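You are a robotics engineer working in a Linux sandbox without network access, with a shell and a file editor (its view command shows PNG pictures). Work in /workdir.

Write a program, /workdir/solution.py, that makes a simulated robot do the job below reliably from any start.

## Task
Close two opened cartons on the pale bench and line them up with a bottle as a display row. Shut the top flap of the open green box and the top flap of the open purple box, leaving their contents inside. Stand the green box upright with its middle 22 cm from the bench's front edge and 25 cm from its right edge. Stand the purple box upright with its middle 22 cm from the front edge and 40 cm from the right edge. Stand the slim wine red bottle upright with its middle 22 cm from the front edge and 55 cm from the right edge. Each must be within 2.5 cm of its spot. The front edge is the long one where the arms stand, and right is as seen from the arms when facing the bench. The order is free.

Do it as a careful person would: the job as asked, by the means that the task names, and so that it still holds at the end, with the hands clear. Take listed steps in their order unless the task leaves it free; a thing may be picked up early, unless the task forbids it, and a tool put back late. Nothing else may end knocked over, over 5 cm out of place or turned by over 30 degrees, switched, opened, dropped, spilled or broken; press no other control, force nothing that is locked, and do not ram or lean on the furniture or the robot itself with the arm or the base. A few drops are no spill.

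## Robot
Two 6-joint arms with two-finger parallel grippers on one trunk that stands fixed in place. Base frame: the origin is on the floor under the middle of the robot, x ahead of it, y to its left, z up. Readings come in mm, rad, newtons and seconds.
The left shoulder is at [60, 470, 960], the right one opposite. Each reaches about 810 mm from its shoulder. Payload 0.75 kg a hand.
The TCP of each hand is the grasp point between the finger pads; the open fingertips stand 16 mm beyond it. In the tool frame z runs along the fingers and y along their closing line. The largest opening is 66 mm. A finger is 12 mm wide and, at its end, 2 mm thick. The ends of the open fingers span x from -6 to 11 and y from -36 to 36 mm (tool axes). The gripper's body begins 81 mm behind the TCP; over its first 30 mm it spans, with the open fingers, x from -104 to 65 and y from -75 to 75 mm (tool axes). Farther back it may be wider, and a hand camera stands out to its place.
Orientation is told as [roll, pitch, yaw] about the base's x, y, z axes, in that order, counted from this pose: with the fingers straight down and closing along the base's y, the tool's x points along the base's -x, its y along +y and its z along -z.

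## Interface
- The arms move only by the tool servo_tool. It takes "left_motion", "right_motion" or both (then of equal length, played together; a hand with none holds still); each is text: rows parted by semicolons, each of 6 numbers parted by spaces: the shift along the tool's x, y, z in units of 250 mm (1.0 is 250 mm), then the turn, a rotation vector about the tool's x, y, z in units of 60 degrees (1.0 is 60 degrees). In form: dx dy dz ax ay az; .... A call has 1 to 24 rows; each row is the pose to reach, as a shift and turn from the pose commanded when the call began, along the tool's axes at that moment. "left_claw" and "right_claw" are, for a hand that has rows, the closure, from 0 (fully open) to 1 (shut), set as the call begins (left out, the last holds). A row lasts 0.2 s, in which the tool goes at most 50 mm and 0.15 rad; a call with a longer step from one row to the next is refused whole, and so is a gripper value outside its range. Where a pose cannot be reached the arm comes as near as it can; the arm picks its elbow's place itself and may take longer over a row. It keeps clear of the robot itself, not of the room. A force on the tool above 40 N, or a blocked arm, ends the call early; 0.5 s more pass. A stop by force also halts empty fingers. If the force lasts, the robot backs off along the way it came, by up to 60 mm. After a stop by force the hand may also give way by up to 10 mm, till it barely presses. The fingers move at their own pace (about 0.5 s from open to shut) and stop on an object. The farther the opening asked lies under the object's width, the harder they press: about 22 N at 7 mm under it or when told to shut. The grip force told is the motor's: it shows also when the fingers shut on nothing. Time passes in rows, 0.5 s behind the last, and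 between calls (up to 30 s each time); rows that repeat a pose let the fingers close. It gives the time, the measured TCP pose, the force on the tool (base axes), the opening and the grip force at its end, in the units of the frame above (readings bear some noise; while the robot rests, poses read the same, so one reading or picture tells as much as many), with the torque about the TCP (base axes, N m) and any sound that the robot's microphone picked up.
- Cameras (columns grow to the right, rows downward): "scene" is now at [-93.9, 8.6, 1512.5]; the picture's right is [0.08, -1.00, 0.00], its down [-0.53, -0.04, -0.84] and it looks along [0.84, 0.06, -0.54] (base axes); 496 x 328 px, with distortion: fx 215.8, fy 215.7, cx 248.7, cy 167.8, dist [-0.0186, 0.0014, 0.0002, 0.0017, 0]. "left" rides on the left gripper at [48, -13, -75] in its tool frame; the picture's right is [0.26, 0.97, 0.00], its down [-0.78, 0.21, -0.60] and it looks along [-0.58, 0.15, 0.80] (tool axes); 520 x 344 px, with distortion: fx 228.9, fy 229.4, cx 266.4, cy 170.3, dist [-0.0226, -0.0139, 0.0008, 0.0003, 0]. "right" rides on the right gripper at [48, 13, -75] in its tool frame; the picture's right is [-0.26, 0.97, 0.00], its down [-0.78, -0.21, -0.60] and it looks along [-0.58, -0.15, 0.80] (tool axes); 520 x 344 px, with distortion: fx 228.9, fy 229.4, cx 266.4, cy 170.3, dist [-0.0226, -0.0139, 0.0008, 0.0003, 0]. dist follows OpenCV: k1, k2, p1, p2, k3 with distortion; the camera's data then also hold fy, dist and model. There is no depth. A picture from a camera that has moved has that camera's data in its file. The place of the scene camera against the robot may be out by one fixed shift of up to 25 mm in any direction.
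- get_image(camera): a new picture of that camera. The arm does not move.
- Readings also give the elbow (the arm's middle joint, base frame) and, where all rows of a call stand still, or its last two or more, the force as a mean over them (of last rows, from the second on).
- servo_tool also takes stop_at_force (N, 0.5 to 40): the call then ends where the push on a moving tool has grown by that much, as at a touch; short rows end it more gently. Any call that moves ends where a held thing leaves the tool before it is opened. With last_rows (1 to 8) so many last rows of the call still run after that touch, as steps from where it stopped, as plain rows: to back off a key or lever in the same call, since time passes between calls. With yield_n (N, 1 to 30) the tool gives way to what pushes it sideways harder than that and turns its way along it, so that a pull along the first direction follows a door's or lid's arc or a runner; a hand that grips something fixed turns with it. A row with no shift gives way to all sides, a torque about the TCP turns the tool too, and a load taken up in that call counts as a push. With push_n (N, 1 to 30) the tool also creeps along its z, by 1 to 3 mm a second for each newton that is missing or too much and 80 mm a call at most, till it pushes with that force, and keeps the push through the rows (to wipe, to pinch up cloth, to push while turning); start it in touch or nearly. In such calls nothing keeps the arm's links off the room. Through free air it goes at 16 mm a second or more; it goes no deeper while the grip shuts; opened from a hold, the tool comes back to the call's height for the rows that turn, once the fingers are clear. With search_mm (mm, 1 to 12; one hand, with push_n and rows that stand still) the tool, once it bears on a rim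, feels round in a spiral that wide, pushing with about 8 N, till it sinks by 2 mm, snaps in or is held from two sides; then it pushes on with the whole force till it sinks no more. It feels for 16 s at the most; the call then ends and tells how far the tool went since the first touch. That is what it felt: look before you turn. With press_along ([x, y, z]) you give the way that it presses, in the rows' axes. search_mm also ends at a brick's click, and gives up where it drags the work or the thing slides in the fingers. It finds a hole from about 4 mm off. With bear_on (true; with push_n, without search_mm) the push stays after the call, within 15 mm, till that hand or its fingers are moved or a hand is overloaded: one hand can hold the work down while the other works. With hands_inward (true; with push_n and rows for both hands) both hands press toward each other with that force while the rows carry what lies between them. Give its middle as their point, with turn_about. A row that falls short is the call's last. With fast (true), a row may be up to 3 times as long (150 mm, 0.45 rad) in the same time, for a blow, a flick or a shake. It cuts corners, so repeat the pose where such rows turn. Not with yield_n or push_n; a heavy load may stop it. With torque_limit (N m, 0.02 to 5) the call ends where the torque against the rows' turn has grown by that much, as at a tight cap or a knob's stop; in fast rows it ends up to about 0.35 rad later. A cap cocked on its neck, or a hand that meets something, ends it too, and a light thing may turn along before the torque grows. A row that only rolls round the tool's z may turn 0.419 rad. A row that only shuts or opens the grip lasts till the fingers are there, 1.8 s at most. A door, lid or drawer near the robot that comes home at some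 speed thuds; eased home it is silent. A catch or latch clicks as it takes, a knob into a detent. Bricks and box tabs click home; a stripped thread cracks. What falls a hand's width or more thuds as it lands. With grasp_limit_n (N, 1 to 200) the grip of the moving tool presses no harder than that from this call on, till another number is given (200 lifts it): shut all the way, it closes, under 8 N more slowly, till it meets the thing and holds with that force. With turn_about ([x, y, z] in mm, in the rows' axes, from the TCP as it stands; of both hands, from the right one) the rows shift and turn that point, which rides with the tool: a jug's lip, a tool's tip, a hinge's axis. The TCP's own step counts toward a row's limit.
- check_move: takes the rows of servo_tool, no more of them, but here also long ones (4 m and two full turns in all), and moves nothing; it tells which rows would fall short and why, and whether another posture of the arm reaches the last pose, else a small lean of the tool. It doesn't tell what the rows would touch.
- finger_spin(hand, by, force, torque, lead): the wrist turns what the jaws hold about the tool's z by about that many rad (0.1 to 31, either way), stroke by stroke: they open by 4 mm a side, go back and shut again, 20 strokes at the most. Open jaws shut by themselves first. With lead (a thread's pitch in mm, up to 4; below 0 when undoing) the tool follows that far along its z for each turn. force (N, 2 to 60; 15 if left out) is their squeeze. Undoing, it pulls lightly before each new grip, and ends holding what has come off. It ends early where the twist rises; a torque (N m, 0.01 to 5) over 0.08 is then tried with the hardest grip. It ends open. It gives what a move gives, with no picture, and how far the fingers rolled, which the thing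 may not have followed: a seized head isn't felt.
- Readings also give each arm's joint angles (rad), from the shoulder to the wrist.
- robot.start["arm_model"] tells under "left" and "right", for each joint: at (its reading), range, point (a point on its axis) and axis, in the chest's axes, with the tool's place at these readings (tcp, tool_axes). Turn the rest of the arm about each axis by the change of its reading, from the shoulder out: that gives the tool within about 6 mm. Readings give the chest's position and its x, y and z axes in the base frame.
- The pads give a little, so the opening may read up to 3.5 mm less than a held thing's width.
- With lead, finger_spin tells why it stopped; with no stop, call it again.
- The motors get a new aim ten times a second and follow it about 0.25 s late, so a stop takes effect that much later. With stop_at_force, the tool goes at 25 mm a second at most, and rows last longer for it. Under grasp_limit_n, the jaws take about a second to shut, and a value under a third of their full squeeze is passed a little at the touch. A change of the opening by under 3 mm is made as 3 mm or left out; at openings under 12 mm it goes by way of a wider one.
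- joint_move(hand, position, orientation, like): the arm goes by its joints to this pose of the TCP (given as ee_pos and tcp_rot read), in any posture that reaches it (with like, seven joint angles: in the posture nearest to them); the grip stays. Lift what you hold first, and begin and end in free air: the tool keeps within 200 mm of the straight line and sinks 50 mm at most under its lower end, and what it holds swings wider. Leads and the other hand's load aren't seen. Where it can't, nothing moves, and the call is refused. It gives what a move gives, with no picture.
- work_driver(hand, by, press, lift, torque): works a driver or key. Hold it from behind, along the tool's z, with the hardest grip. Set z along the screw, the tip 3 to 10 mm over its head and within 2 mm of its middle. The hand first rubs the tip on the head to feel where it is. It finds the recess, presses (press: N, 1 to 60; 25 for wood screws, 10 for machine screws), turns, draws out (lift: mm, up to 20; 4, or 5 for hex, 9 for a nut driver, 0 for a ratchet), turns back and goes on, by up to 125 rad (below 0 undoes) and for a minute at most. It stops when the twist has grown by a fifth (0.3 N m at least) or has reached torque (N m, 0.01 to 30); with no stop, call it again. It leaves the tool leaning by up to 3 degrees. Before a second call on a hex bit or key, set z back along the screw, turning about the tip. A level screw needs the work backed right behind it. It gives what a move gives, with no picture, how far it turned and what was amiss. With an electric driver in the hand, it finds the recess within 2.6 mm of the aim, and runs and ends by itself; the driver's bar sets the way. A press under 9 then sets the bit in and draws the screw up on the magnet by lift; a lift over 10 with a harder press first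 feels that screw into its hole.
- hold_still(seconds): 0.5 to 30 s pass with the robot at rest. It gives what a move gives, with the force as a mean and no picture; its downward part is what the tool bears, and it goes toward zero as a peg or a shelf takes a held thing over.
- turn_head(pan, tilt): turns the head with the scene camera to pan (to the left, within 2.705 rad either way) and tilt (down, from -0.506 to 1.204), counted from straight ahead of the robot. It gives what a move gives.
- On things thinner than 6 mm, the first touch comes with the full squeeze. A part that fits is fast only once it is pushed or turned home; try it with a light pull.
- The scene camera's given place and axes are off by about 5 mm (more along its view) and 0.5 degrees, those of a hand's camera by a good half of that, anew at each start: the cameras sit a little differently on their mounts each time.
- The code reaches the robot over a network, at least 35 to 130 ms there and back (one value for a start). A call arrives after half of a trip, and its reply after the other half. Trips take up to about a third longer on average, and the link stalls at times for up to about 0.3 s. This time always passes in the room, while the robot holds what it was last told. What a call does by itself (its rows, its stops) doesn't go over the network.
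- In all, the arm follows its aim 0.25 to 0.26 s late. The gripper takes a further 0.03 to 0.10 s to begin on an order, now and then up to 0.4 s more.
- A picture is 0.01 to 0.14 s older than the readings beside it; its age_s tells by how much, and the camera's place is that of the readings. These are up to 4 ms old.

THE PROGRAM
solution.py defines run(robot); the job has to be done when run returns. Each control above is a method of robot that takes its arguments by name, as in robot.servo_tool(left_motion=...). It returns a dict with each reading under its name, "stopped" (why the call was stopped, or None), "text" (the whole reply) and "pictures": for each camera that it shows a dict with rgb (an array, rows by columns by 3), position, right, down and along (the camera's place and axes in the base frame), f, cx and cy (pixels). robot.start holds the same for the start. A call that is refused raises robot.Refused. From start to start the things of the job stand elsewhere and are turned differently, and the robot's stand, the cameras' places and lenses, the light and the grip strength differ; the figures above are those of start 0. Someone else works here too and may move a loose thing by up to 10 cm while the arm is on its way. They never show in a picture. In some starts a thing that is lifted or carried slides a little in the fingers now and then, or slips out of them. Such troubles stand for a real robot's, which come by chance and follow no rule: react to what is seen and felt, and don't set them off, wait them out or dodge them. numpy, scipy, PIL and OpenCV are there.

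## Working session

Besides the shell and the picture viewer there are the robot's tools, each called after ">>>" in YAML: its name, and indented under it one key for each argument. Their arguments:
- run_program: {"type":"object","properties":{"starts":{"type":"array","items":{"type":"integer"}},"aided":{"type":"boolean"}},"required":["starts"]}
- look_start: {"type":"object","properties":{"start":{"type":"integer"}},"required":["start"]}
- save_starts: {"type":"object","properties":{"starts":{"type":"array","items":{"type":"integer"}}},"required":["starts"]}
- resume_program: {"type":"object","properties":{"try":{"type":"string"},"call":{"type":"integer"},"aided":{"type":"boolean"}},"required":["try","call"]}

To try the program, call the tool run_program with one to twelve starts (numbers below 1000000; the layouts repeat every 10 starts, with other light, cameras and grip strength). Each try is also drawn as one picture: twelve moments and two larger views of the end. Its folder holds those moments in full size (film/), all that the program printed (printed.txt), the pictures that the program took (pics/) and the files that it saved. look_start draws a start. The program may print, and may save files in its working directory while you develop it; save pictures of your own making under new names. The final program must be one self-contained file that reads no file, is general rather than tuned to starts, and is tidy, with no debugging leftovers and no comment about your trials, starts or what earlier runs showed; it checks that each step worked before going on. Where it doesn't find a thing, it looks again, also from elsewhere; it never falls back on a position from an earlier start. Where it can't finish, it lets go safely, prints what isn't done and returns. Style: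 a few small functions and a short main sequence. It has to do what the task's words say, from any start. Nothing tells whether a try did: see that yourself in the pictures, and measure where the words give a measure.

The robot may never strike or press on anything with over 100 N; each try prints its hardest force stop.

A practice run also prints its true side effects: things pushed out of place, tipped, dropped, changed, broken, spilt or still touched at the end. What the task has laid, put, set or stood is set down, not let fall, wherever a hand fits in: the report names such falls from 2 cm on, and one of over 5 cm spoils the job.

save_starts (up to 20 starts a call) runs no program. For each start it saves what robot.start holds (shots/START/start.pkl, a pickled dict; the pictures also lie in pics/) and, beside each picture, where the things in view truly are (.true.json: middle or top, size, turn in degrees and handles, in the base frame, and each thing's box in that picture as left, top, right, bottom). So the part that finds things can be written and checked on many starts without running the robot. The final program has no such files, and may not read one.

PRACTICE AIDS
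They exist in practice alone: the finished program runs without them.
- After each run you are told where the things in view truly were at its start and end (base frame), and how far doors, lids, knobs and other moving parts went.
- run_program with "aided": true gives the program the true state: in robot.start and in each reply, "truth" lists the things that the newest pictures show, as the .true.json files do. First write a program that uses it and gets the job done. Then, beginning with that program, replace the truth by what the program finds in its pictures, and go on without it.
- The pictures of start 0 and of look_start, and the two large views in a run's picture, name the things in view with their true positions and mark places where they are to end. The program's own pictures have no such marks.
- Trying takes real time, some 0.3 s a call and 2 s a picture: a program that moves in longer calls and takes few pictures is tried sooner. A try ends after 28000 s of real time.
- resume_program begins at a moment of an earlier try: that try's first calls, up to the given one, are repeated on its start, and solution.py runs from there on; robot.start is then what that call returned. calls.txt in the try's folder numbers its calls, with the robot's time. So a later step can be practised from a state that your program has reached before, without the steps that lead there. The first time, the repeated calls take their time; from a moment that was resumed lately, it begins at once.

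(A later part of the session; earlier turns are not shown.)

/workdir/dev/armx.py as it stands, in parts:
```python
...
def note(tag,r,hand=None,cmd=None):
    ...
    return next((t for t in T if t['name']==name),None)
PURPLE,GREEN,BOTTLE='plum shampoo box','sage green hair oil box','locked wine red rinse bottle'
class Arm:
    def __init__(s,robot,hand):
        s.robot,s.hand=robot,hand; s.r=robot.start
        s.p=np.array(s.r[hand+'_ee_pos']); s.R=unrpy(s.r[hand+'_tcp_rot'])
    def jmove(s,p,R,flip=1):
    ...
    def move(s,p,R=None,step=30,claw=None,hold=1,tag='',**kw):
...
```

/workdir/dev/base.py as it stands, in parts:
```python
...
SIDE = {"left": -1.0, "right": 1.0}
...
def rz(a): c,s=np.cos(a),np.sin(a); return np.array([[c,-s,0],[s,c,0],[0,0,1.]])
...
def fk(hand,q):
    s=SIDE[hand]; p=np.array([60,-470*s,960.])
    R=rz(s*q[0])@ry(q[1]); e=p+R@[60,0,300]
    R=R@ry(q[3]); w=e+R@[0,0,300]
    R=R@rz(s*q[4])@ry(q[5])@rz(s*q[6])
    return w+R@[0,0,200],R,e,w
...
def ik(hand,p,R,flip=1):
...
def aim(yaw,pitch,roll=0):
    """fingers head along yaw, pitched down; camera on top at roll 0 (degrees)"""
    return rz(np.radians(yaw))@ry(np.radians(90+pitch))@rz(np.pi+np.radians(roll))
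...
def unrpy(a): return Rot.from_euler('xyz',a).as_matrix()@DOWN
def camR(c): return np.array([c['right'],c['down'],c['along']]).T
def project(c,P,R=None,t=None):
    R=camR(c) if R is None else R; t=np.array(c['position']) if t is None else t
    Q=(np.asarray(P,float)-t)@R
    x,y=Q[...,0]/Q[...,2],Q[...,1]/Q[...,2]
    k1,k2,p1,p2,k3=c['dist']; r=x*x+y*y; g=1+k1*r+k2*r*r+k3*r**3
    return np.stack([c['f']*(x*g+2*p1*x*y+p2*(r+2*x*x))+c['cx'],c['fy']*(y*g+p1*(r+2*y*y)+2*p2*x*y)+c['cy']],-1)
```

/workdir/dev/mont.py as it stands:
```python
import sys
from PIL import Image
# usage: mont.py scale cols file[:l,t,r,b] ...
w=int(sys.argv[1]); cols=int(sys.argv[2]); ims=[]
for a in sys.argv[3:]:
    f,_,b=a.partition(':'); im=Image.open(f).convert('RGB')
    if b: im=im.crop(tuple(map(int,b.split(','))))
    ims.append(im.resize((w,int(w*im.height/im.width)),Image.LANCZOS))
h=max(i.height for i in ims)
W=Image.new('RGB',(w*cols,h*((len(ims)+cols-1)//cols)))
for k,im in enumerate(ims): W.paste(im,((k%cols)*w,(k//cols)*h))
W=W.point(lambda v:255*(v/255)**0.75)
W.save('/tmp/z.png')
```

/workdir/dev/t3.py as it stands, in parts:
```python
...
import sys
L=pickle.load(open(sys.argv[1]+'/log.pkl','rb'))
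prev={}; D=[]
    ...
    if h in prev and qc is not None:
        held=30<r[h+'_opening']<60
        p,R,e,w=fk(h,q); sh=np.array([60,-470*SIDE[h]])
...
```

View /tmp/y.png

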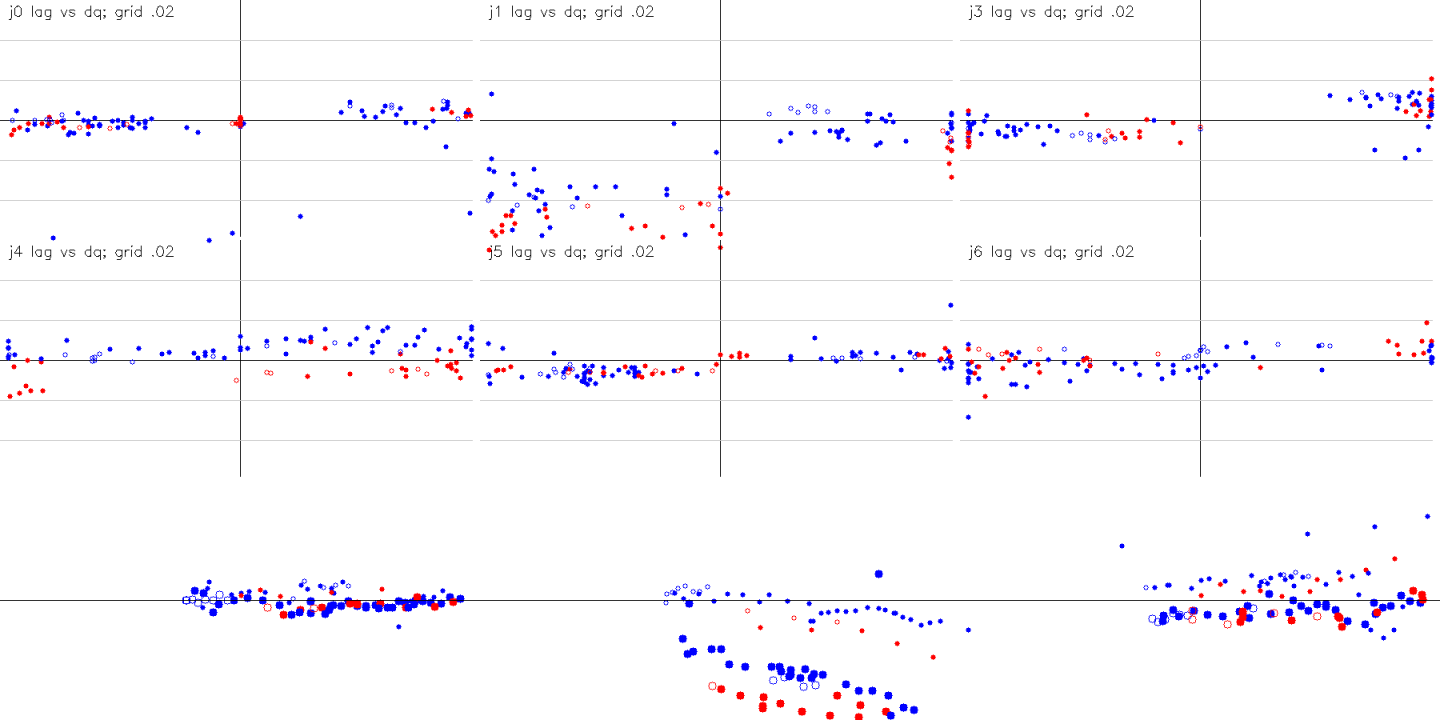

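```bash
cd /workdir; grep -v " img " runs/006_start0/printed.txt | sed -n 104,128p | sed -E 's/move (right|left)//; s/ t=[0-9.]+//; s/gf=[-0-9.]+//; s/ +/ /g; s/, / /g' | cut -c1-170; R=runs/006_start0/pics; python3 dev/mont.py 480 4 $R/011_right.png $R/015_right.png $R/027_right.png $R/056_right.png $R/060_right.png $R/067_right.png $R/077_right.png $R/083_right.png $R/091_right.png $R/096_right.png $R/108_right.png $R/161_right.png $R/221_left.png $R/226_left.png $R/230_left.png $R/237_left.png
```

```text
[142] pos=[453.1 -143.0 1195.7] F=[1.5 -1.7 -8.6] open=66.1 err=[ 4.1 7.1 -16.6]
q [1.3 -0.6 0.0 2.04 -1.27 1.35 -1.78]
[143] j pos=[298.8 -295.5 1228.6] F=[4.3 8.4 6.9] open=66.1 err=[-1.2 4.5 -1.4]
q [0.86 -0.46 0.0 2.04 -1.24 0.88 -1.77]
[145] j pos=[393.6 -300.7 1205.5] F=[-1.2 2.4 5.9] open=66.1 err=[-4.4 1.3 5.5]
[146] pos=[429.3 -301.2 1018.5] F=[1.9 0.8 7.4] open=66.1 err=[1.3 0.8 3.5]
[147] pre pos=[445.5 -305.2 1010.7] F=[-9.6 -5.2 0.8] open=66.1 err=[-1.5 -2.6 -1.5]
[150] near pos=[467.6 -301.8 1014.8] F=[-10.5 -5.2 0.5] open=66.1 err=[-2.4 -1.7 -0.8]
[151] near pos=[490.7 -301.3 1014.0] F=[-11.3 -5.0 -0.1] open=66.1 err=[-1.4 -1.1 -1.8]
[153] in pos=[512.3 -302.6 1015.5] F=[-12.0 -4.5 0.1] open=66.1 err=[-1.9 -1.8 -1.1]
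[154] in pos=[534.7 -301.4 1014.9] F=[-12.8 -4.4 0.3] open=66.1 err=[-2.4 -1.1 -1.3]
[155] in pos=[558.6 -300.9 1014.6] F=[-12.6 -4.9 1.1] open=66.1 err=[-1.7 -0.1 -1.7]
[157] close pos=[559.7 -300.9 1014.9] F=[-11.8 -6.0 1.1] open=52.4 err=[-0.6 -0.1 -1.4] | plum [558 -301 967] y0.0 t0
[159] lift pos=[560.3 -300.3 1015.2] F=[0.5 1.4 -12.4] open=52.4 err=[ 0.5 1.4 -23.4] | plum [559 -301 967] y0.0 t1
[160] lift pos=[559.2 -301.6 1024.5] F=[0.3 2.3 -15.5] open=52.4 err=[ 1.2 1.4 -31.5] | plum [557 -302 976] y0.0 t2
[161] lift pos=[559.2 -302.1 1035.0] F=[-0.2 1.9 -15.4] open=52.4 err=[ 2.2 1.3 -31. ] | plum [557 -303 987] y0.0 t2
[164] carry pos=[509.6 -275.3 1046.5] F=[15.8 8.9 -8.7] open=52.4 err=[ 5. 2. -20.5] | plum [508 -275 999] y0.0 t1
[165] carry pos=[453.4 -249.6 1040.6] F=[12.7 10.8 -8.5] open=52.4 err=[ 2.8 2.2 -18.8] | plum [452 -249 992] y0.0 t2
[166] carry pos=[451.3 -184.4 1045.7] F=[-6.8 -13.2 -5.3] open=52.4 err=[ -0.6 -2.2 -10.8] | plum [451 -183 997] y0.0 t1
[167] carry pos=[455.3 -110.7 1037.6] F=[-6.3 -15.3 -6.0] open=52.4 err=[ 0.5 -2.1 -12. ] | plum [455 -110 989] y0.0 t1
[168] carry pos=[455.7 -40.7 1034.7] F=[-7.2 -19.4 -6.4] open=52.4 err=[ 1.1 -2.6 -14.4] | plum [456 -40 986] y1.0 t2
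[169] carry pos=[506.7 -18.4 1035.3] F=[-13.7 -19.8 -5.9] open=52.4 err=[ 0.2 -0.9 -15.6] | plum [507 -18 987] y0.0 t2
[170] carry pos=[559.8 2.0 1033.8] F=[-19.2 -26.4 -7.5] open=52.4 err=[ 0.1 0.8 -18.5] | plum [560 2 986] y1.0 t2
[173] down pos=[560.6 3.2 1030.2] F=[2.2 6.1 2.1] open=52.4 err=[ 0.9 2. -14.1] | plum [561 4 982] y1.0 t1
[174] down pos=[560.7 2.5 1023.4] F=[1.9 5.4 1.5] open=52.4 err=[ 1. 1.3 -12.9] | plum [561 3 976] y1.0 t1
```

View /tmp/z.png

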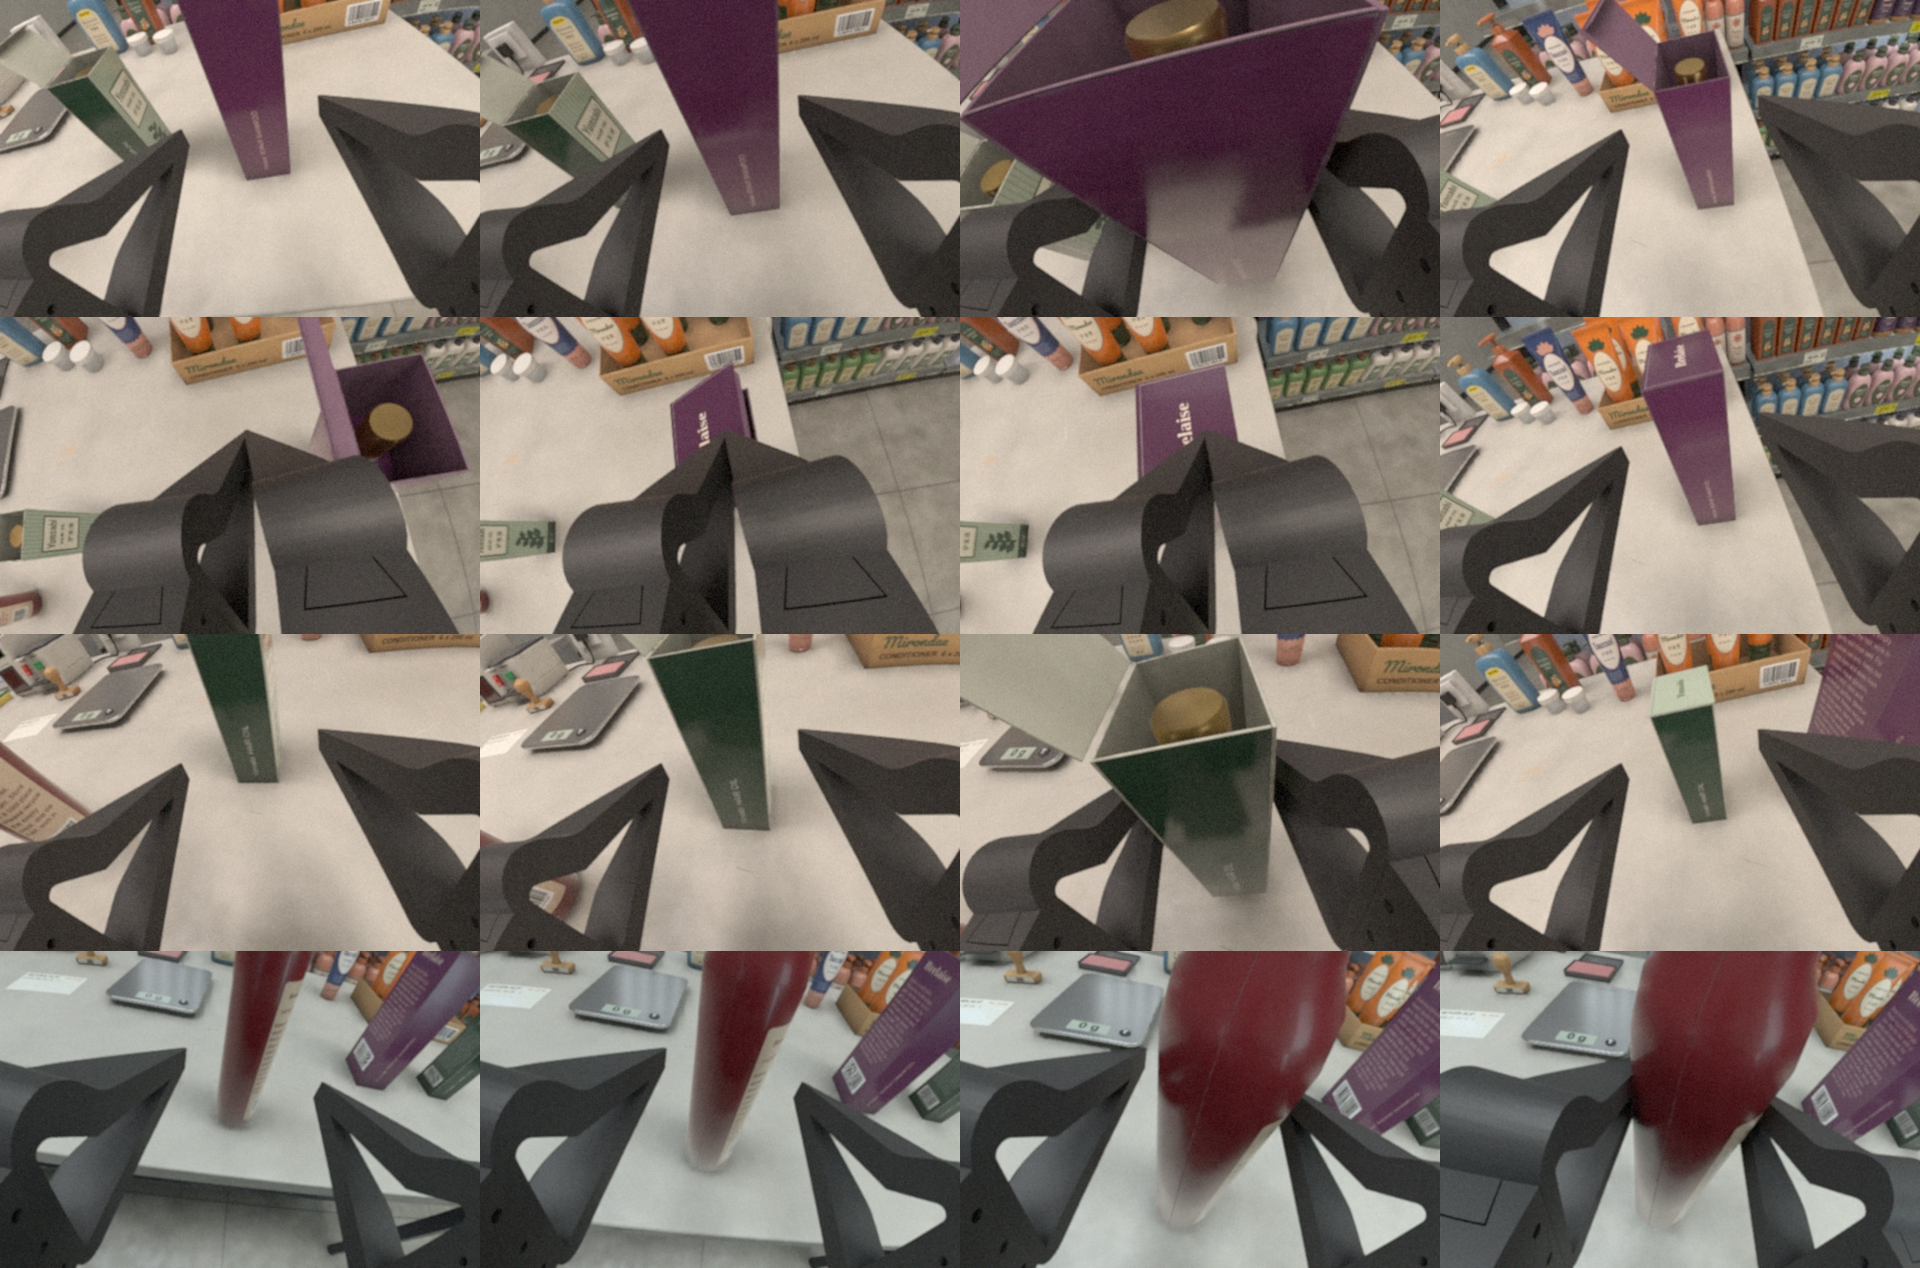

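```bash
cd /workdir/dev; cat > vis.py <<'EOF'
from base import *
import itertools
from scipy.spatial import ConvexHull
from scipy.optimize import least_squares
from scipy.ndimage import map_coordinates
BENCH=860.
def cuboid(a,b,h): return np.array(list(itertools.product((-a/2,a/2),(-b/2,b/2),(0,h))),float)
def lathe(prof):
    t=np.linspace(0,2*np.pi,24,endpoint=False)
    return np.vstack([np.c_[r*np.cos(t),r*np.sin(t),np.full(24,z)] for r,z in prof])
class Shape:
    def __init__(s,V):
        H=ConvexHull(V); s.V=V; E=[]
        for i,nb in enumerate(H.neighbors):
            for k,j in enumerate(nb):
                if i<j and H.equations[i,:3]@H.equations[j,:3]<0.99999:
                    a,b=V[np.delete(H.simplices[i],k)]; n=int(np.ceil(np.linalg.norm(b-a)/7))
                    for t in (np.arange(n)+1)/(n+1): E.append(np.r_[a+(b-a)*t,(b-a)/np.linalg.norm(b-a),H.equations[i,:3],H.equations[j,:3]])
        s.p,s.t,s.n1,s.n2=np.split(np.array(E),4,1)
    def edges(s,eye):
        d=eye-s.p; f1=(d*s.n1).sum(1)>0; f2=(d*s.n2).sum(1)>0
        k=(f1!=f2)|(f1&((s.n1*s.n2).sum(1)<0.5))
        return s.p[k],s.t[k]
SH={'plum':Shape(cuboid(76,54,213)),'sage':Shape(cuboid(56,45,152)),'locked':Shape(lathe([(17,0),(21,5),(22.5,150),(25,185),(22,200),(14,212)]))}
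def tr(r):
    T=r['truth']; T=T['things'] if isinstance(T,dict) else T
    o={}
    for t in T:
        if t['name'].endswith((' box','rinse bottle')): o[t['name'].split()[0]]=np.r_[t['centre'][:2],np.radians(t['yaw']),t['foot_top_z'][0],t['tilt']]
        if 'strip' in t['name']: o['bench']=np.r_[t['top'][0]-130,t['top'][1]-750,0,860,0]
    return o
def place(P,pose): return P@rz(pose[2]).T+[pose[0],pose[1],BENCH]
def bench_edges():
    a=np.arange(15,900,12.); b=np.arange(15,500,12.)
    return np.r_[np.c_[0*a,a,0*a],np.c_[b,0*b,0*b]],np.r_[np.tile([0,1.,0],(len(a),1)),np.tile([1.,0,0],(len(b),1))]
def match(img,u,n,reach):
    s=np.arange(-reach-1,reach+1.01,0.5)
    X=(u[:,None]+n[:,None]*s[:,None]).astype(np.float32)
    v=cv2.remap(img,X[...,0],X[...,1],cv2.INTER_CUBIC,borderMode=cv2.BORDER_REPLICATE)
    g=np.linalg.norm(v[:,2:]-v[:,:-2],axis=2); s=s[2:-2]
    a,b,c=g[:,:-2],g[:,1:-1],g[:,2:]
    sc=np.where((b>=a)&(b>c),np.minimum(b,0.25),0)*np.exp(-0.5*(s/reach)**2*1.5)
    k=sc.argmax(1); i=np.arange(len(u)); a,b,c=a[i,k],b[i,k],c[i,k]
    return s[k]+0.25*np.clip((a-c)/(a-2*b+c-1e-9),-1,1),np.clip((sc[i,k]-.03)/.12,0,1)
def draw(c,items,R,t,z=2):
    im=cv2.resize(c['rgb'],None,fx=z,fy=z,interpolation=cv2.INTER_CUBIC).copy()
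    for P in items:
        P=P[((P-t)@R)[:,2]>np.linalg.norm(P-t,axis=1)*.5]
        for u in project(c,P,R,t): cv2.circle(im,tuple(((u+.5)*z-.5).round().astype(int).tolist()),1,(0,255,255),-1)
    return im
EOF
cat > t4.py <<'EOF'
from vis import *
import sys
np.set_printoptions(precision=1,suppress=True,linewidth=150)
L=pickle.load(open(sys.argv[1]+'/log.pkl','rb'))
ims=[]
for i,(tag,r,cmd) in enumerate(L):
    if cmd is not None: last=r; ltag=tag
    if tag in('img right','img left'):
        h=tag[4:]; c=r['pictures'][h]; T=tr(r)
        if last[h+'_opening']<64 or ltag.endswith((' in','open')): continue
        img=cv2.GaussianBlur(c['rgb'].astype(np.float32),(0,0),1.)/np.percentile(c['rgb'],80)
        tcp=np.array(last[h+'_ee_pos']); R0,t0=camR(c),np.array(c['position'])
        def cam(x):
            D=Rot.from_rotvec(np.radians(x[3:6])).as_matrix(); return D@R0,tcp+x[:3]+D@(t0-tcp)
        x=np.zeros(6)
        for reach in (20,14,10,6,4,3,2,2):
            R,t=cam(x); P=[];Q=[]
            for k,pose in T.items():
                p,tg=bench_edges() if k=='bench' else SH[k].edges((t-[pose[0],pose[1],BENCH])@rz(pose[2]))
                if k=='locked': bot=place(p,pose)
                P.append(place(p,pose));Q.append(place(p+tg,pose))
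            P,Q=np.vstack(P),np.vstack(Q); u=project(c,P,R,t)
            ok=(((P-t)@R)[:,2]>np.linalg.norm(P-t,axis=1)*.5)&(u>2).all(1)&(u<[517,341]).all(1)
            P,Q,u=P[ok],Q[ok],u[ok]; d=project(c,Q,R,t)-u; n=d[:,::-1]*[1,-1]/np.linalg.norm(d,axis=1)[:,None]
            off,w=match(img,u,n,reach)
            for it in range(3):
                res=lambda x:((project(c,P,*cam(x))-u)*n).sum(1)-off
                ww=np.sqrt(w/(1+(res(x)/(reach/(1+it)))**2)**2)
                x=least_squares(lambda x:np.r_[ww*res(x)/(reach/2),x/[5,5,5,3,3,3]],x).x
        Rt=unrpy(last[h+'_tcp_rot'])
        print(i,ltag,tcp,'dt',x[:3],'dr',x[3:],'tool',x[3:]@Rt,'inl',((np.abs(res(x))<1)*w).sum().round(),len(w))
        ims.append(draw(c,[P],*cam(x)))
pick=[int(a) for a in sys.argv[2:]]
cv2.imwrite('/tmp/z.png',cv2.resize(np.vstack([np.hstack([ims[pick[0]],ims[pick[1]]]),np.hstack([ims[pick[2]],ims[pick[3]]])])[...,::-1],None,fx=.8,fy=.8,interpolation=cv2.INTER_AREA))
EOF
python3 t4.py ../runs/006_start0 3 -3 -2 -1
```

```text
9 move right pre [ 400.   -82.2 1011.1] dt [-4.6  3.6  0.4] dr [-2.1  1.1  0.6] tool [ 0.1 -1.  -2.2] inl 139.0 233
13 move right near [ 443.2  -81.2 1014.4] dt [-4.1  3.2  0.4] dr [-2.   0.9  0.7] tool [ 0.1 -0.8 -2.2] inl 127.0 214
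45 move right  [ 449.  -301.6 1016. ] dt [-4.4  1.9 -0.4] dr [-2.1  0.7  0.6] tool [ 0.  -0.7 -2.2] inl 96.0 135
48 move right  [ 455.4 -300.9 1089.1] dt [-3.9  2.6  2.3] dr [-1.9  0.7  0.9] tool [ 0.4 -0.6 -2.1] inl 139.0 211
71 move right  [ 455.7 -304.4 1072.7] dt [-3.8  2.4  0.2] dr [-2.1  0.7  0.9] tool [ 0.3 -0.7 -2.2] inl 147.0 207
78 move right pre [422.2  45.2 967.6] dt [-18.9  12.9  13.2] dr [-2.1  0.6 -7. ] tool [-7.2 -1.1 -0.1] inl 80.0 131
83 move right near [474.2  58.3 971.5] dt [-8.9  5.3  2.3] dr [-2.4  0.1 -4.4] tool [-4.9 -0.7 -1.1] inl 76.0 123
115 move right  [ 450.5 -151.6  975.3] dt [-14.5  -2.5   9.6] dr [-2.   0.4  3.5] tool [ 2.8 -0.3 -2.9] inl 66.0 141
118 move right  [ 468.9 -149.8 1027.2] dt [-12.5  -0.2   4.1] dr [-1.4 -0.8  2.7] tool [ 2.2  0.9 -2.1] inl 68.0 192
141 move right  [ 470.6 -154.2 1020. ] dt [-8.8  0.7  1.6] dr [-2.5 -0.2  2.3] tool [ 1.6  0.2 -3. ] inl 52.0 185
148 move right pre [ 445.5 -305.2 1010.7] dt [-3.4  1.7  0.1] dr [-2.2  1.2  0.5] tool [-0.1 -1.2 -2.3] inl 130.0 212
152 move right near [ 490.7 -301.3 1014. ] dt [-3.6  1.6 -0.6] dr [-2.1  0.8  0.5] tool [-0.1 -0.8 -2.2] inl 117.0 212
187 move right  [ 453.     1.5 1013.4] dt [-4.4  2.2 -1.5] dr [-2.2  0.3  1.7] tool [ 1.2 -0.3 -2.5] inl 91.0 186
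196 move left pre [ 313.6  246.1 1008.9] dt [ 0.1  6.6 -0.6] dr [ 2.4 -1.6 -2. ] tool [-1.3  1.6  2.8] inl 137.0 293
201 move left near [ 369.1  243.3 1010.3] dt [-1.4  5.3 -2.6] dr [ 2.3 -1.6 -1.7] tool [-1.1  1.6  2.7] inl 116.0 257
232 move left  [453.3 149.6 996.9] dt [-4.7  2.6  0.9] dr [ 2.4 -0.4 -0.6] tool [0.1 0.4 2.4] inl 79.0 195
```

View /tmp/z.png

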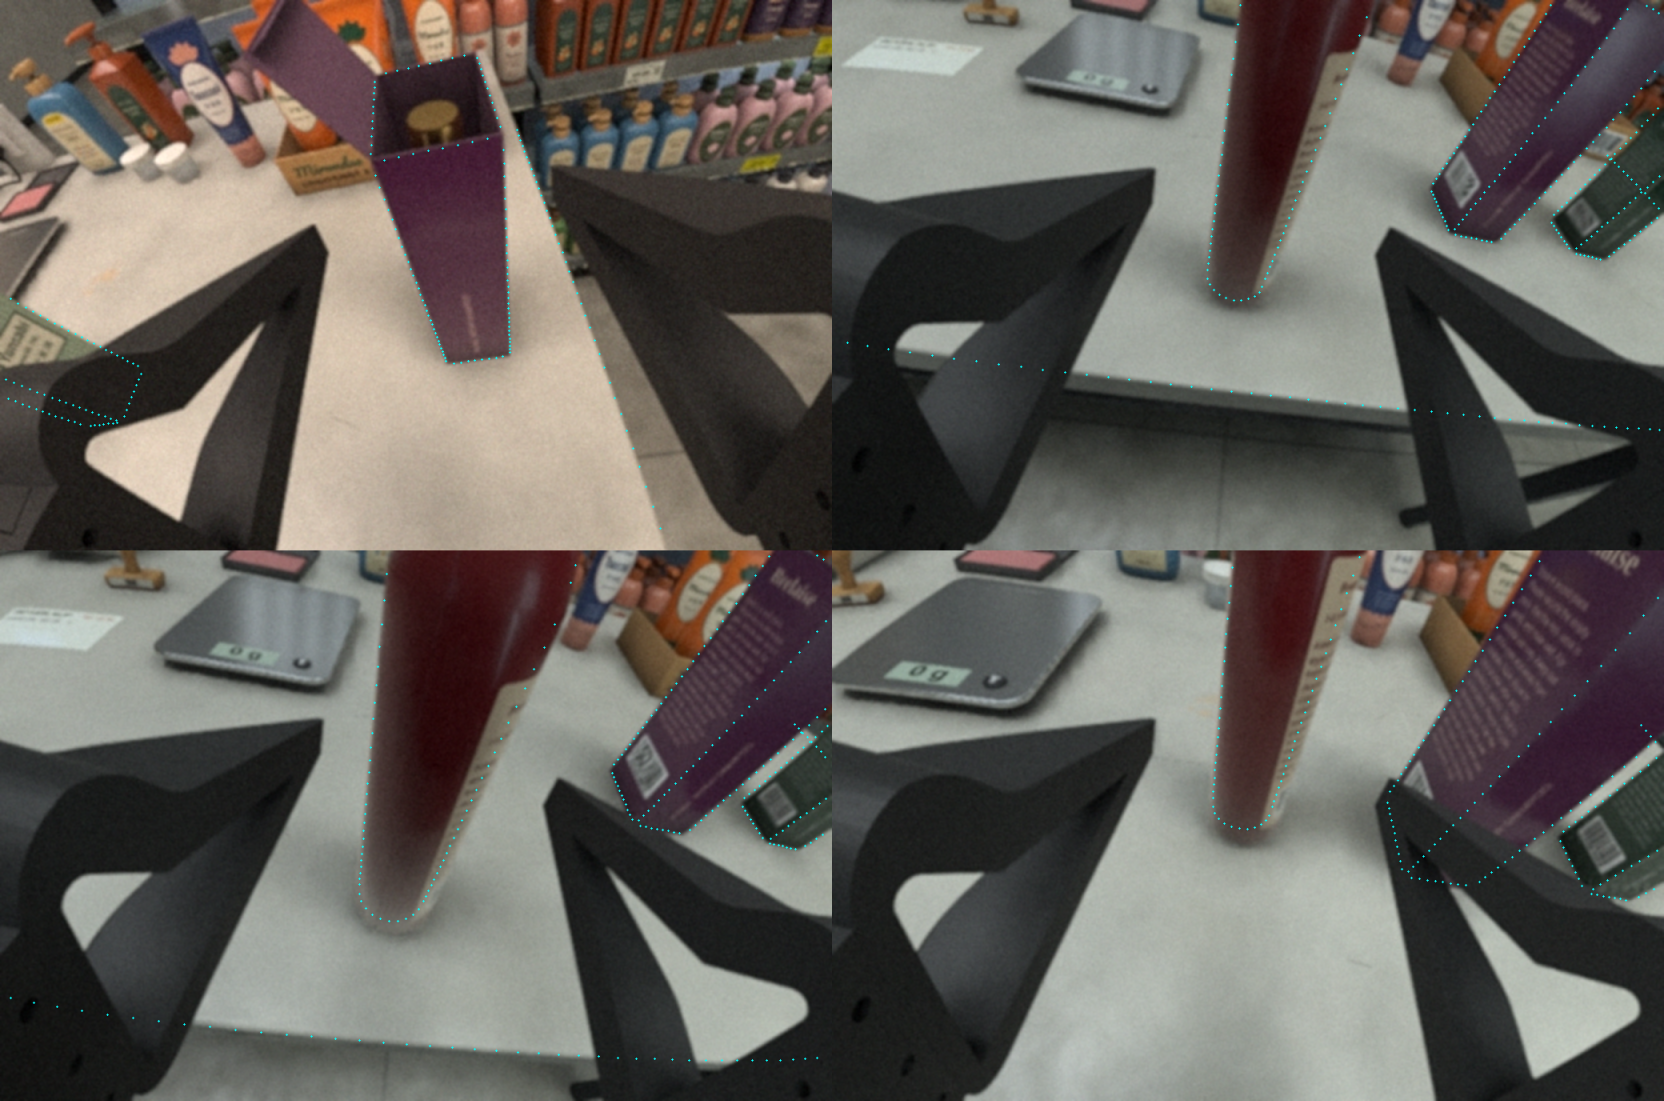

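```bash
cd /workdir/dev; sed -i 's/lathe(\[(17,0).*\])))/lathe([(22,0),(25,5),(25,185),(22,200),(14,212)]))/; s/\[(17,0),(21,5),(22.5,150),(25,185),(22,200),(14,212)\]/[(22,0),(25,5),(25,185),(22,200),(14,212)]/' vis.py; grep lathe vis.py; python3 t4.py ../runs/006_start0 6 8 9 -2 | tail -3
```

```text
def lathe(prof):
SH={'plum':Shape(cuboid(76,54,213)),'sage':Shape(cuboid(56,45,152)),'locked':Shape(lathe([(22,0),(25,5),(25,185),(22,200),(14,212)]))}
196 move left pre [ 313.6  246.1 1008.9] dt [-1.7  7.7  5.8] dr [ 3.  -1.2 -1.9] tool [-1.1  1.3  3.3] inl 145.0 301
201 move left near [ 369.1  243.3 1010.3] dt [-1.9  6.7  0. ] dr [ 2.6 -1.7 -1.8] tool [-1.1  1.7  3. ] inl 117.0 263
232 move left  [453.3 149.6 996.9] dt [-5.6  4.6  5.5] dr [ 3.1 -0.9 -0.8] tool [0.1 0.9 3.2] inl 72.0 200
```

View /tmp/z.png

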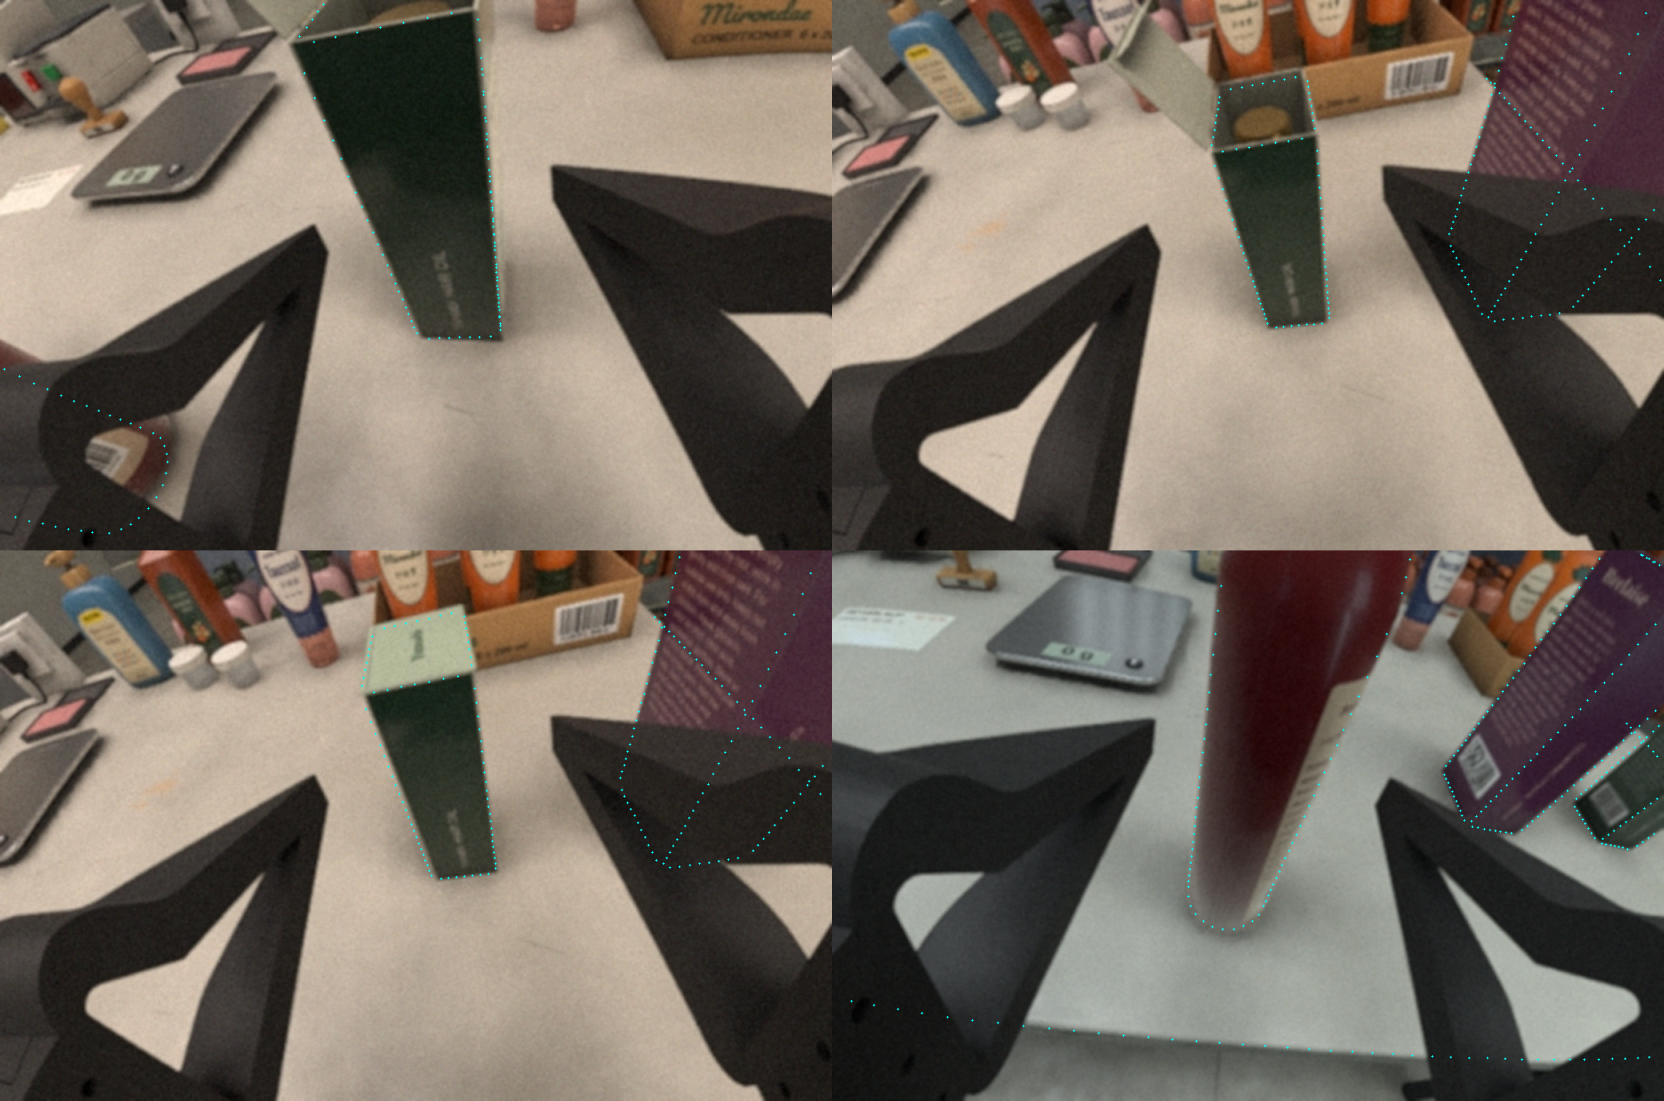

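```bash
cd /workdir/dev; cat > t5.py <<'EOF'
from vis import *
np.set_printoptions(precision=1,suppress=True,linewidth=150)
D=[]
for i in range(20):
    s=pickle.load(open(f'../shots/{i}/start.pkl','rb'))
    for h in SIDE:
        c=s['pictures'][h]; Rt=unrpy(s[h+'_tcp_rot'])
        D.append((c,Rt.T@camR(c),Rt.T@(c['position']-s[h+'_ee_pos']),np.sqrt(cv2.GaussianBlur(c['rgb'].astype(np.float32),(0,0),1.)/np.percentile(c['rgb'],80))*1.5))
print(D[0][2],D[1][2],D[3][2])
c,R,t,_=D[1]
def back(u,y):
    d=R@np.r_[cv2.undistortPoints(np.array([[u]],float),np.array([[c['f'],0,c['cx']],[0,c['fy'],c['cy']],[0,0,1]]),c['dist'])[0,0],1]; return t+d*(y-t[1])/d[1]
for u,y in[((197,141),-33),((205,158),-33),((173,342),-33),((72,214),-48),((346,104),33),((346,125),33),((450,322),33),((519,117),48)]: print(back(u,y))
def model(g):
    A=np.array([g[0],33,g[1]]);B=np.array([g[2],33,g[3]]);C=np.array([g[4],33,-55]);E=np.array([g[5],g[6],10]);F=np.array([g[7],g[8],-20])
    P=[];T=[]
    for a,b,n in((A,B,5),(B,C,16),(E,F,12)):
        for m in([1,1,1],[1,-1,1]):
            P+=list((a+(b-a)*np.linspace(.15,.9,n)[:,None])*m);T+=[(b-a)*m/np.linalg.norm(b-a)]*n
    return np.array(P),np.array(T)
A,B,C,F=back((197,141),-33),back((205,158),-33),back((173,342),-33),back((72,214),-48)
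C=B+(C-B)*(-55-B[2])/(C[2]-B[2]); E=A+(F-A)*(10-A[2])/(F[2]-A[2]); F=A+(F-A)*(-20-A[2])/(F[2]-A[2])
g=np.array([A[0],A[2],B[0],B[2],C[0],E[0],-E[1],F[0],-F[1]]); X=np.zeros((40,6))
cam=lambda d,x:(Rot.from_rotvec(np.radians(x[3:])).as_matrix()@d[1],d[2]+x[:3])
for rep in range(3):
  X[:]=0
  for reach in (25,18,12,8,5,3,2):
    P,T=model(g); M=[]
    for k,d in enumerate(D):
        u=project(d[0],P,*cam(d,X[k])); dd=project(d[0],P+T,*cam(d,X[k]))-u; n=dd[:,::-1]*[1,-1]/np.linalg.norm(dd,axis=1)[:,None]
        off,w=match(d[3],u,n,reach); w=w*(u>2).all(1)*(u<[517,341]).all(1)
        for it in range(3):
            res=lambda x:((project(d[0],P,*cam(d,x))-u)*n).sum(1)-off
            ww=np.sqrt(w/(1+(res(X[k])/(reach/(1+it)))**2)**2)/(reach/3)
            X[k]=least_squares(lambda x:np.r_[ww*res(x),x/[3,3,3,.3,.3,.3]],X[k]).x
        M.append((u,n,off,ww))
    if reach<6:
        f=lambda z:np.concatenate([np.r_[m[3]*(((project(d[0],PP,*cam(d,x))-m[0])*m[1]).sum(1)-m[2]),x/[3,3,3,.3,.3,.3]] for PP in[model(z[:9])[0]] for d,m,x in zip(D,M,z[9:].reshape(-1,6))])
        z=least_squares(f,np.r_[g,X.ravel()],max_nfev=4).x; g,X=z[:9],z[9:].reshape(-1,6)
  print(g,X.std(0),np.abs(X).max(0))
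print(X[:2],[int(((np.abs(m[2])<1)&(m[3]>.3)).sum()) for m in M])
EOF
python3 t5.py
```

```text
[ 47.5 -12.7 -74.2] [ 48.7  13.2 -74.8] [ 48.4  12.8 -75.1]
[  4.9 -33.   21.6]
[ -4.8 -33.   21. ]
[-19.8 -33.  -52.6]
[ 19.  -48.  -34.4]
[12.8 33.   4.4]
[ 3.3 33.   6.5]
[ -2.7  33.  -59.8]
[ 25.5  48.  -42.7]
[-31.3  12.1  -1.2  15.1 -15.8  10.3  32.5  16.4  45.3] [2.5 1.8 2.6 0.2 0.1 0.2] [5.1 4.3 6.5 0.4 0.3 0.3]
[-130.6    0.9   -1.    14.1  -15.4   10.7   31.    16.9   43.7] [2.4 1.9 2.3 0.2 0.1 0.2] [5.  4.5 6.3 0.4 0.2 0.4]
[-264.3  -13.5   -1.    13.8  -15.4   10.7   30.9   17.    43.4] [2.4 1.9 2.2 0.2 0.1 0.2] [5.  4.5 5.6 0.4 0.3 0.4]
[[ 0.4 -1.7  0.2  0.3 -0.1 -0.1]
 [-0.2 -3.4 -0.1 -0.1  0.1 -0.2]] [44, 44, 45, 47, 45, 49, 45, 50, 47, 48, 48, 49, 44, 52, 44, 44, 47, 47, 48, 48, 50, 52, 45, 53, 47, 48, 49, 47, 46, 47, 45, 43, 47, 49, 44, 51, 49, 49, 44, 47]
```

```bash
cd /workdir/dev; sed -i 's/A=np.array(\[g\[0\],33,g\[1\]\])/A=np.array([9,33,g[1]])/; s/^g=np.array(\[A\[0\].*; X=/g=np.array([9,14.5,-1,14.5,-15.5,10.5,32,16.7,44.]); X=/; s/for rep in range(3)/for rep in range(2)/' t5.py; python3 t5.py | tail -4
cat > t6.py <<'EOF'
from vis import *
import sys
np.set_printoptions(precision=1,suppress=True,linewidth=150)
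L=pickle.load(open(sys.argv[1]+'/log.pkl','rb'))
V=[]
for i,(tag,r,cmd) in enumerate(L):
    if cmd is not None: last=r; ltag=tag
    if tag in('img right','img left'):
        h=tag[4:]; c=r['pictures'][h]; T=tr(r)
        if last[h+'_opening']<64 or ltag.endswith((' in','open')): continue
        img=cv2.GaussianBlur(c['rgb'].astype(np.float32),(0,0),1.)/np.percentile(c['rgb'],80)
        V.append((c,img,np.array(last[h+'_ee_pos']),T,h,i))
def cam(v,x):
    D=Rot.from_rotvec(np.radians(x[3:6])).as_matrix(); return D@camR(v[0]),v[2]+x[:3]+D@(v[0]['position']-v[2])
X=np.array([[-4,3,0,-2,1,.6] if v[4]=='right' else [0,5,0,2.4,-1.6,-1.8] for v in V],float); X0=X.copy()
names=['plum','sage','locked','bench']; S=np.ones((4,3)); S[1,1]=.95;S[2,:2]=.96
for reach in(6,4,3,3,2,2):
    M=[]
    for v,x in zip(V,X):
        R,t=cam(v,x); c=v[0]
        for k,pose in v[3].items():
            j=names.index(k)
            p,tg=bench_edges() if k=='bench' else SH[k].edges((t-[pose[0],pose[1],BENCH])@rz(pose[2])/S[j])
            P,Q=place(p*S[j],pose),place((p+tg)*S[j],pose); u=project(c,P,R,t)
            ok=(((P-t)@R)[:,2]>np.linalg.norm(P-t,axis=1)*.5)&(u>2).all(1)&(u<[517,341]).all(1)
            if not ok.any(): continue
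            p,Q,u=p[ok],Q[ok],u[ok]; d=project(c,Q,R,t)-u; n=d[:,::-1]*[1,-1]/np.linalg.norm(d,axis=1)[:,None]
            off,w=match(v[1],u,n,reach); M.append(([a[5] for a in V].index(v[5]),j,pose,p,u,n,off,np.sqrt(w)/(1+(off/(reach/2))**2)))
    def un(z):
        S=np.ones((4,3)); S[:2]=z[:6].reshape(2,3); S[2,:2]=z[6]; return S,z[7:].reshape(-1,6)
    def f(z):
        S,X=un(z)
        return np.concatenate([ww*(((project(V[i][0],place(p*S[j],pose),*cam(V[i],X[i]))-u)*n).sum(1)-off) for i,j,pose,p,u,n,off,ww in M]+[((X-X0)/[2,2,2,.6,.6,.6]).ravel()])
    S,X=un(least_squares(f,np.r_[S[:2].ravel(),S[2,0],X.ravel()],max_nfev=4,x_scale='jac').x)
print(S[:3]*[[76,54,213],[56,45,152],[50,50,1]])
for v,x in zip(V,X): print(v[5],x)
EOF
python3 t6.py ../runs/006_start0
```

```text
[-13240.6     15.3     -1.3     15.3    -15.7     10.5     31.8     16.9     43.7] [2.4 1.7 2.4 0.3 0.1 0.2] [5.  3.9 5.9 0.7 0.3 0.5]
[-6779289.4       15.3       -1.3       15.3      -15.7       10.5       31.8       16.9       43.8] [2.4 1.7 2.5 0.3 0.1 0.2] [5.  4.1 5.9 0.7 0.3 0.4]
[[ 0.3 -2.1  0.2  0.4 -0.1 -0.2]
 [-0.1 -2.9 -0.1 -0.1  0.  -0. ]] [49, 48, 56, 51, 50, 55, 55, 52, 54, 46, 51, 49, 49, 58, 50, 49, 53, 50, 50, 51, 52, 53, 48, 55, 55, 50, 56, 46, 54, 52, 52, 47, 49, 60, 52, 54, 55, 54, 50, 51]
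[[ 75.9  53.7 213.5]
 [ 56.4  42.1 152.3]
 [ 49.2  49.2   1. ]]
9 [-4.4  3.6  0.5 -2.1  1.   0.7]
13 [-3.8  3.3  0.4 -2.1  0.9  0.8]
45 [-4.2  1.8  0.2 -2.1  0.8  0.7]
48 [-4.   2.6  2.7 -1.9  0.6  1. ]
71 [-3.6  2.4  0.6 -2.1  0.8  0.9]
78 [-1.8  3.6 -1.2 -2.4  0.8  1.1]
83 [-0.6  3.8  0.6 -2.5  1.6  1.1]
115 [-5.8  2.5  0.1 -2.2  0.7  1.1]
118 [-5.6  3.   2.2 -2.   0.7  1.2]
141 [-4.2  3.5  0.4 -2.2  1.1  0.9]
148 [-4.6  1.4  0.4 -2.2  0.8  0.7]
152 [-3.9  1.5  0.4 -2.2  0.8  0.8]
187 [-4.   3.  -0.  -2.1  0.7  1.1]
196 [-1.1  7.4  1.2  2.7 -1.7 -2. ]
201 [-1.7  6.2  1.   2.7 -1.6 -1.8]
232 [-3.5  6.   2.3  2.8 -1.8 -1.6]
```

```bash
cd /workdir/dev; cat > t7.py <<'EOF'
from base import *
import sys
np.set_printoptions(precision=4,suppress=True,linewidth=150)
L=pickle.load(open(sys.argv[1]+'/log.pkl','rb'))
prev={}; D=[];F=[]
for tag,r,cmd in L:
    if cmd is None: continue
    h=tag.split()[1]; q=np.array(r[h+'_joint angles']); qc=ik(h,*cmd)
    if h in prev and qc is not None:
        p,R,e,w=fk(h,q); sh=np.array([60,-470*SIDE[h],960])
        F.append((np.linalg.norm(w-sh),np.linalg.norm(r[h+'_ft_force'])))
        if not any(k in tag for k in('down','press','relax','close','open','jmove')):
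            D.append((q-prev[h],qc-q,30<r[h+'_opening']<60,np.linalg.norm((p-sh)[:2]),np.linalg.norm((w-sh)[:2])))
    prev[h]=q
for j in(0,1,3,4,5,6):
    d=[x for x in D if abs(x[0][j])>.01]
    A=np.array([[1,np.sign(x[0][j]),x[4]/400-1,(x[4]/400-1)*np.sign(x[0][j]),x[2]*x[4]/400] for x in d]); b=np.array([x[1][j] for x in d])
    c=np.linalg.lstsq(A,b,rcond=None)[0]; print(j,c,(A@c-b).std().round(4))
F=np.array(F)
for a in range(200,600,40):
    k=(F[:,0]>=a)&(F[:,0]<a+40)
    if k.any(): print(a,F[k,1].max().round(),end='; ')
EOF
python3 t7.py ../runs/006_start0
cat > e4.py <<'EOF'
def main(robot):
    A=Arm(robot,'right'); R=aim(0,15)
    A.jmove([330,-380,1230],R)
    A.move([420,-330,1150])
    def sync():
        p=np.array(A.r['right_ee_pos'])
        A.r=robot.joint_move(hand='right',position=p.tolist(),orientation=A.r['right_tcp_rot'],like=A.r['right_joint angles']); A.p=p
        note('sync',A.r,'right',(A.p,A.R))
    A.move([420,-330,1230],stop_at_force=3,step=10)
    A.p=np.array(A.r['right_ee_pos'])
    A.move([330,-380,1230]);A.move([420,-330,1150])
    A.move([520,-330,1100],stop_at_force=3,step=10)
    A.R=unrpy(A.r['right_tcp_rot']); sync()
    A.move([330,-380,1230],R);A.move([420,-330,1150])
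    print(robot.check_move(right_motion='0 0 0.1 0 0 0; 0 0 4 0 0 0'))
    for p in ([300,-330,1050],[260,-340,1000],[240,-250,975],[200,-150,975]): A.move(p)
    A.move([330,-380,1230])
    for p in ([400,0,1180],[440,0,1180],[400,0,1180],[400,30,1180],[400,30,1200],[400,30,1170],[330,-380,1230]): print(ik('right',p,R)[3]);A.move(p)
    note('img',robot.get_image(camera='scene'))
EOF
cat base.py armx.py e4.py > ../solution.py
```

```text
0 [ 0.0007  0.0027 -0.0024 -0.0008 -0.0003] 0.0033
1 [-0.0195  0.0172 -0.023   0.0063 -0.013 ] 0.0078
3 [-0.0016  0.008  -0.0061 -0.0029  0.0033] 0.0155
4 [ 0.0113  0.002   0.0229 -0.0021 -0.0174] 0.0113
5 [-0.002   0.0042 -0.0003  0.0047  0.0007] 0.0041
6 [-0.01    0.0011 -0.0351 -0.0197  0.0135] 0.0219
240 13.0; 280 16.0; 320 20.0; 360 20.0; 400 22.0; 440 23.0; 480 25.0; 520 30.0; 560 33.0; 
```

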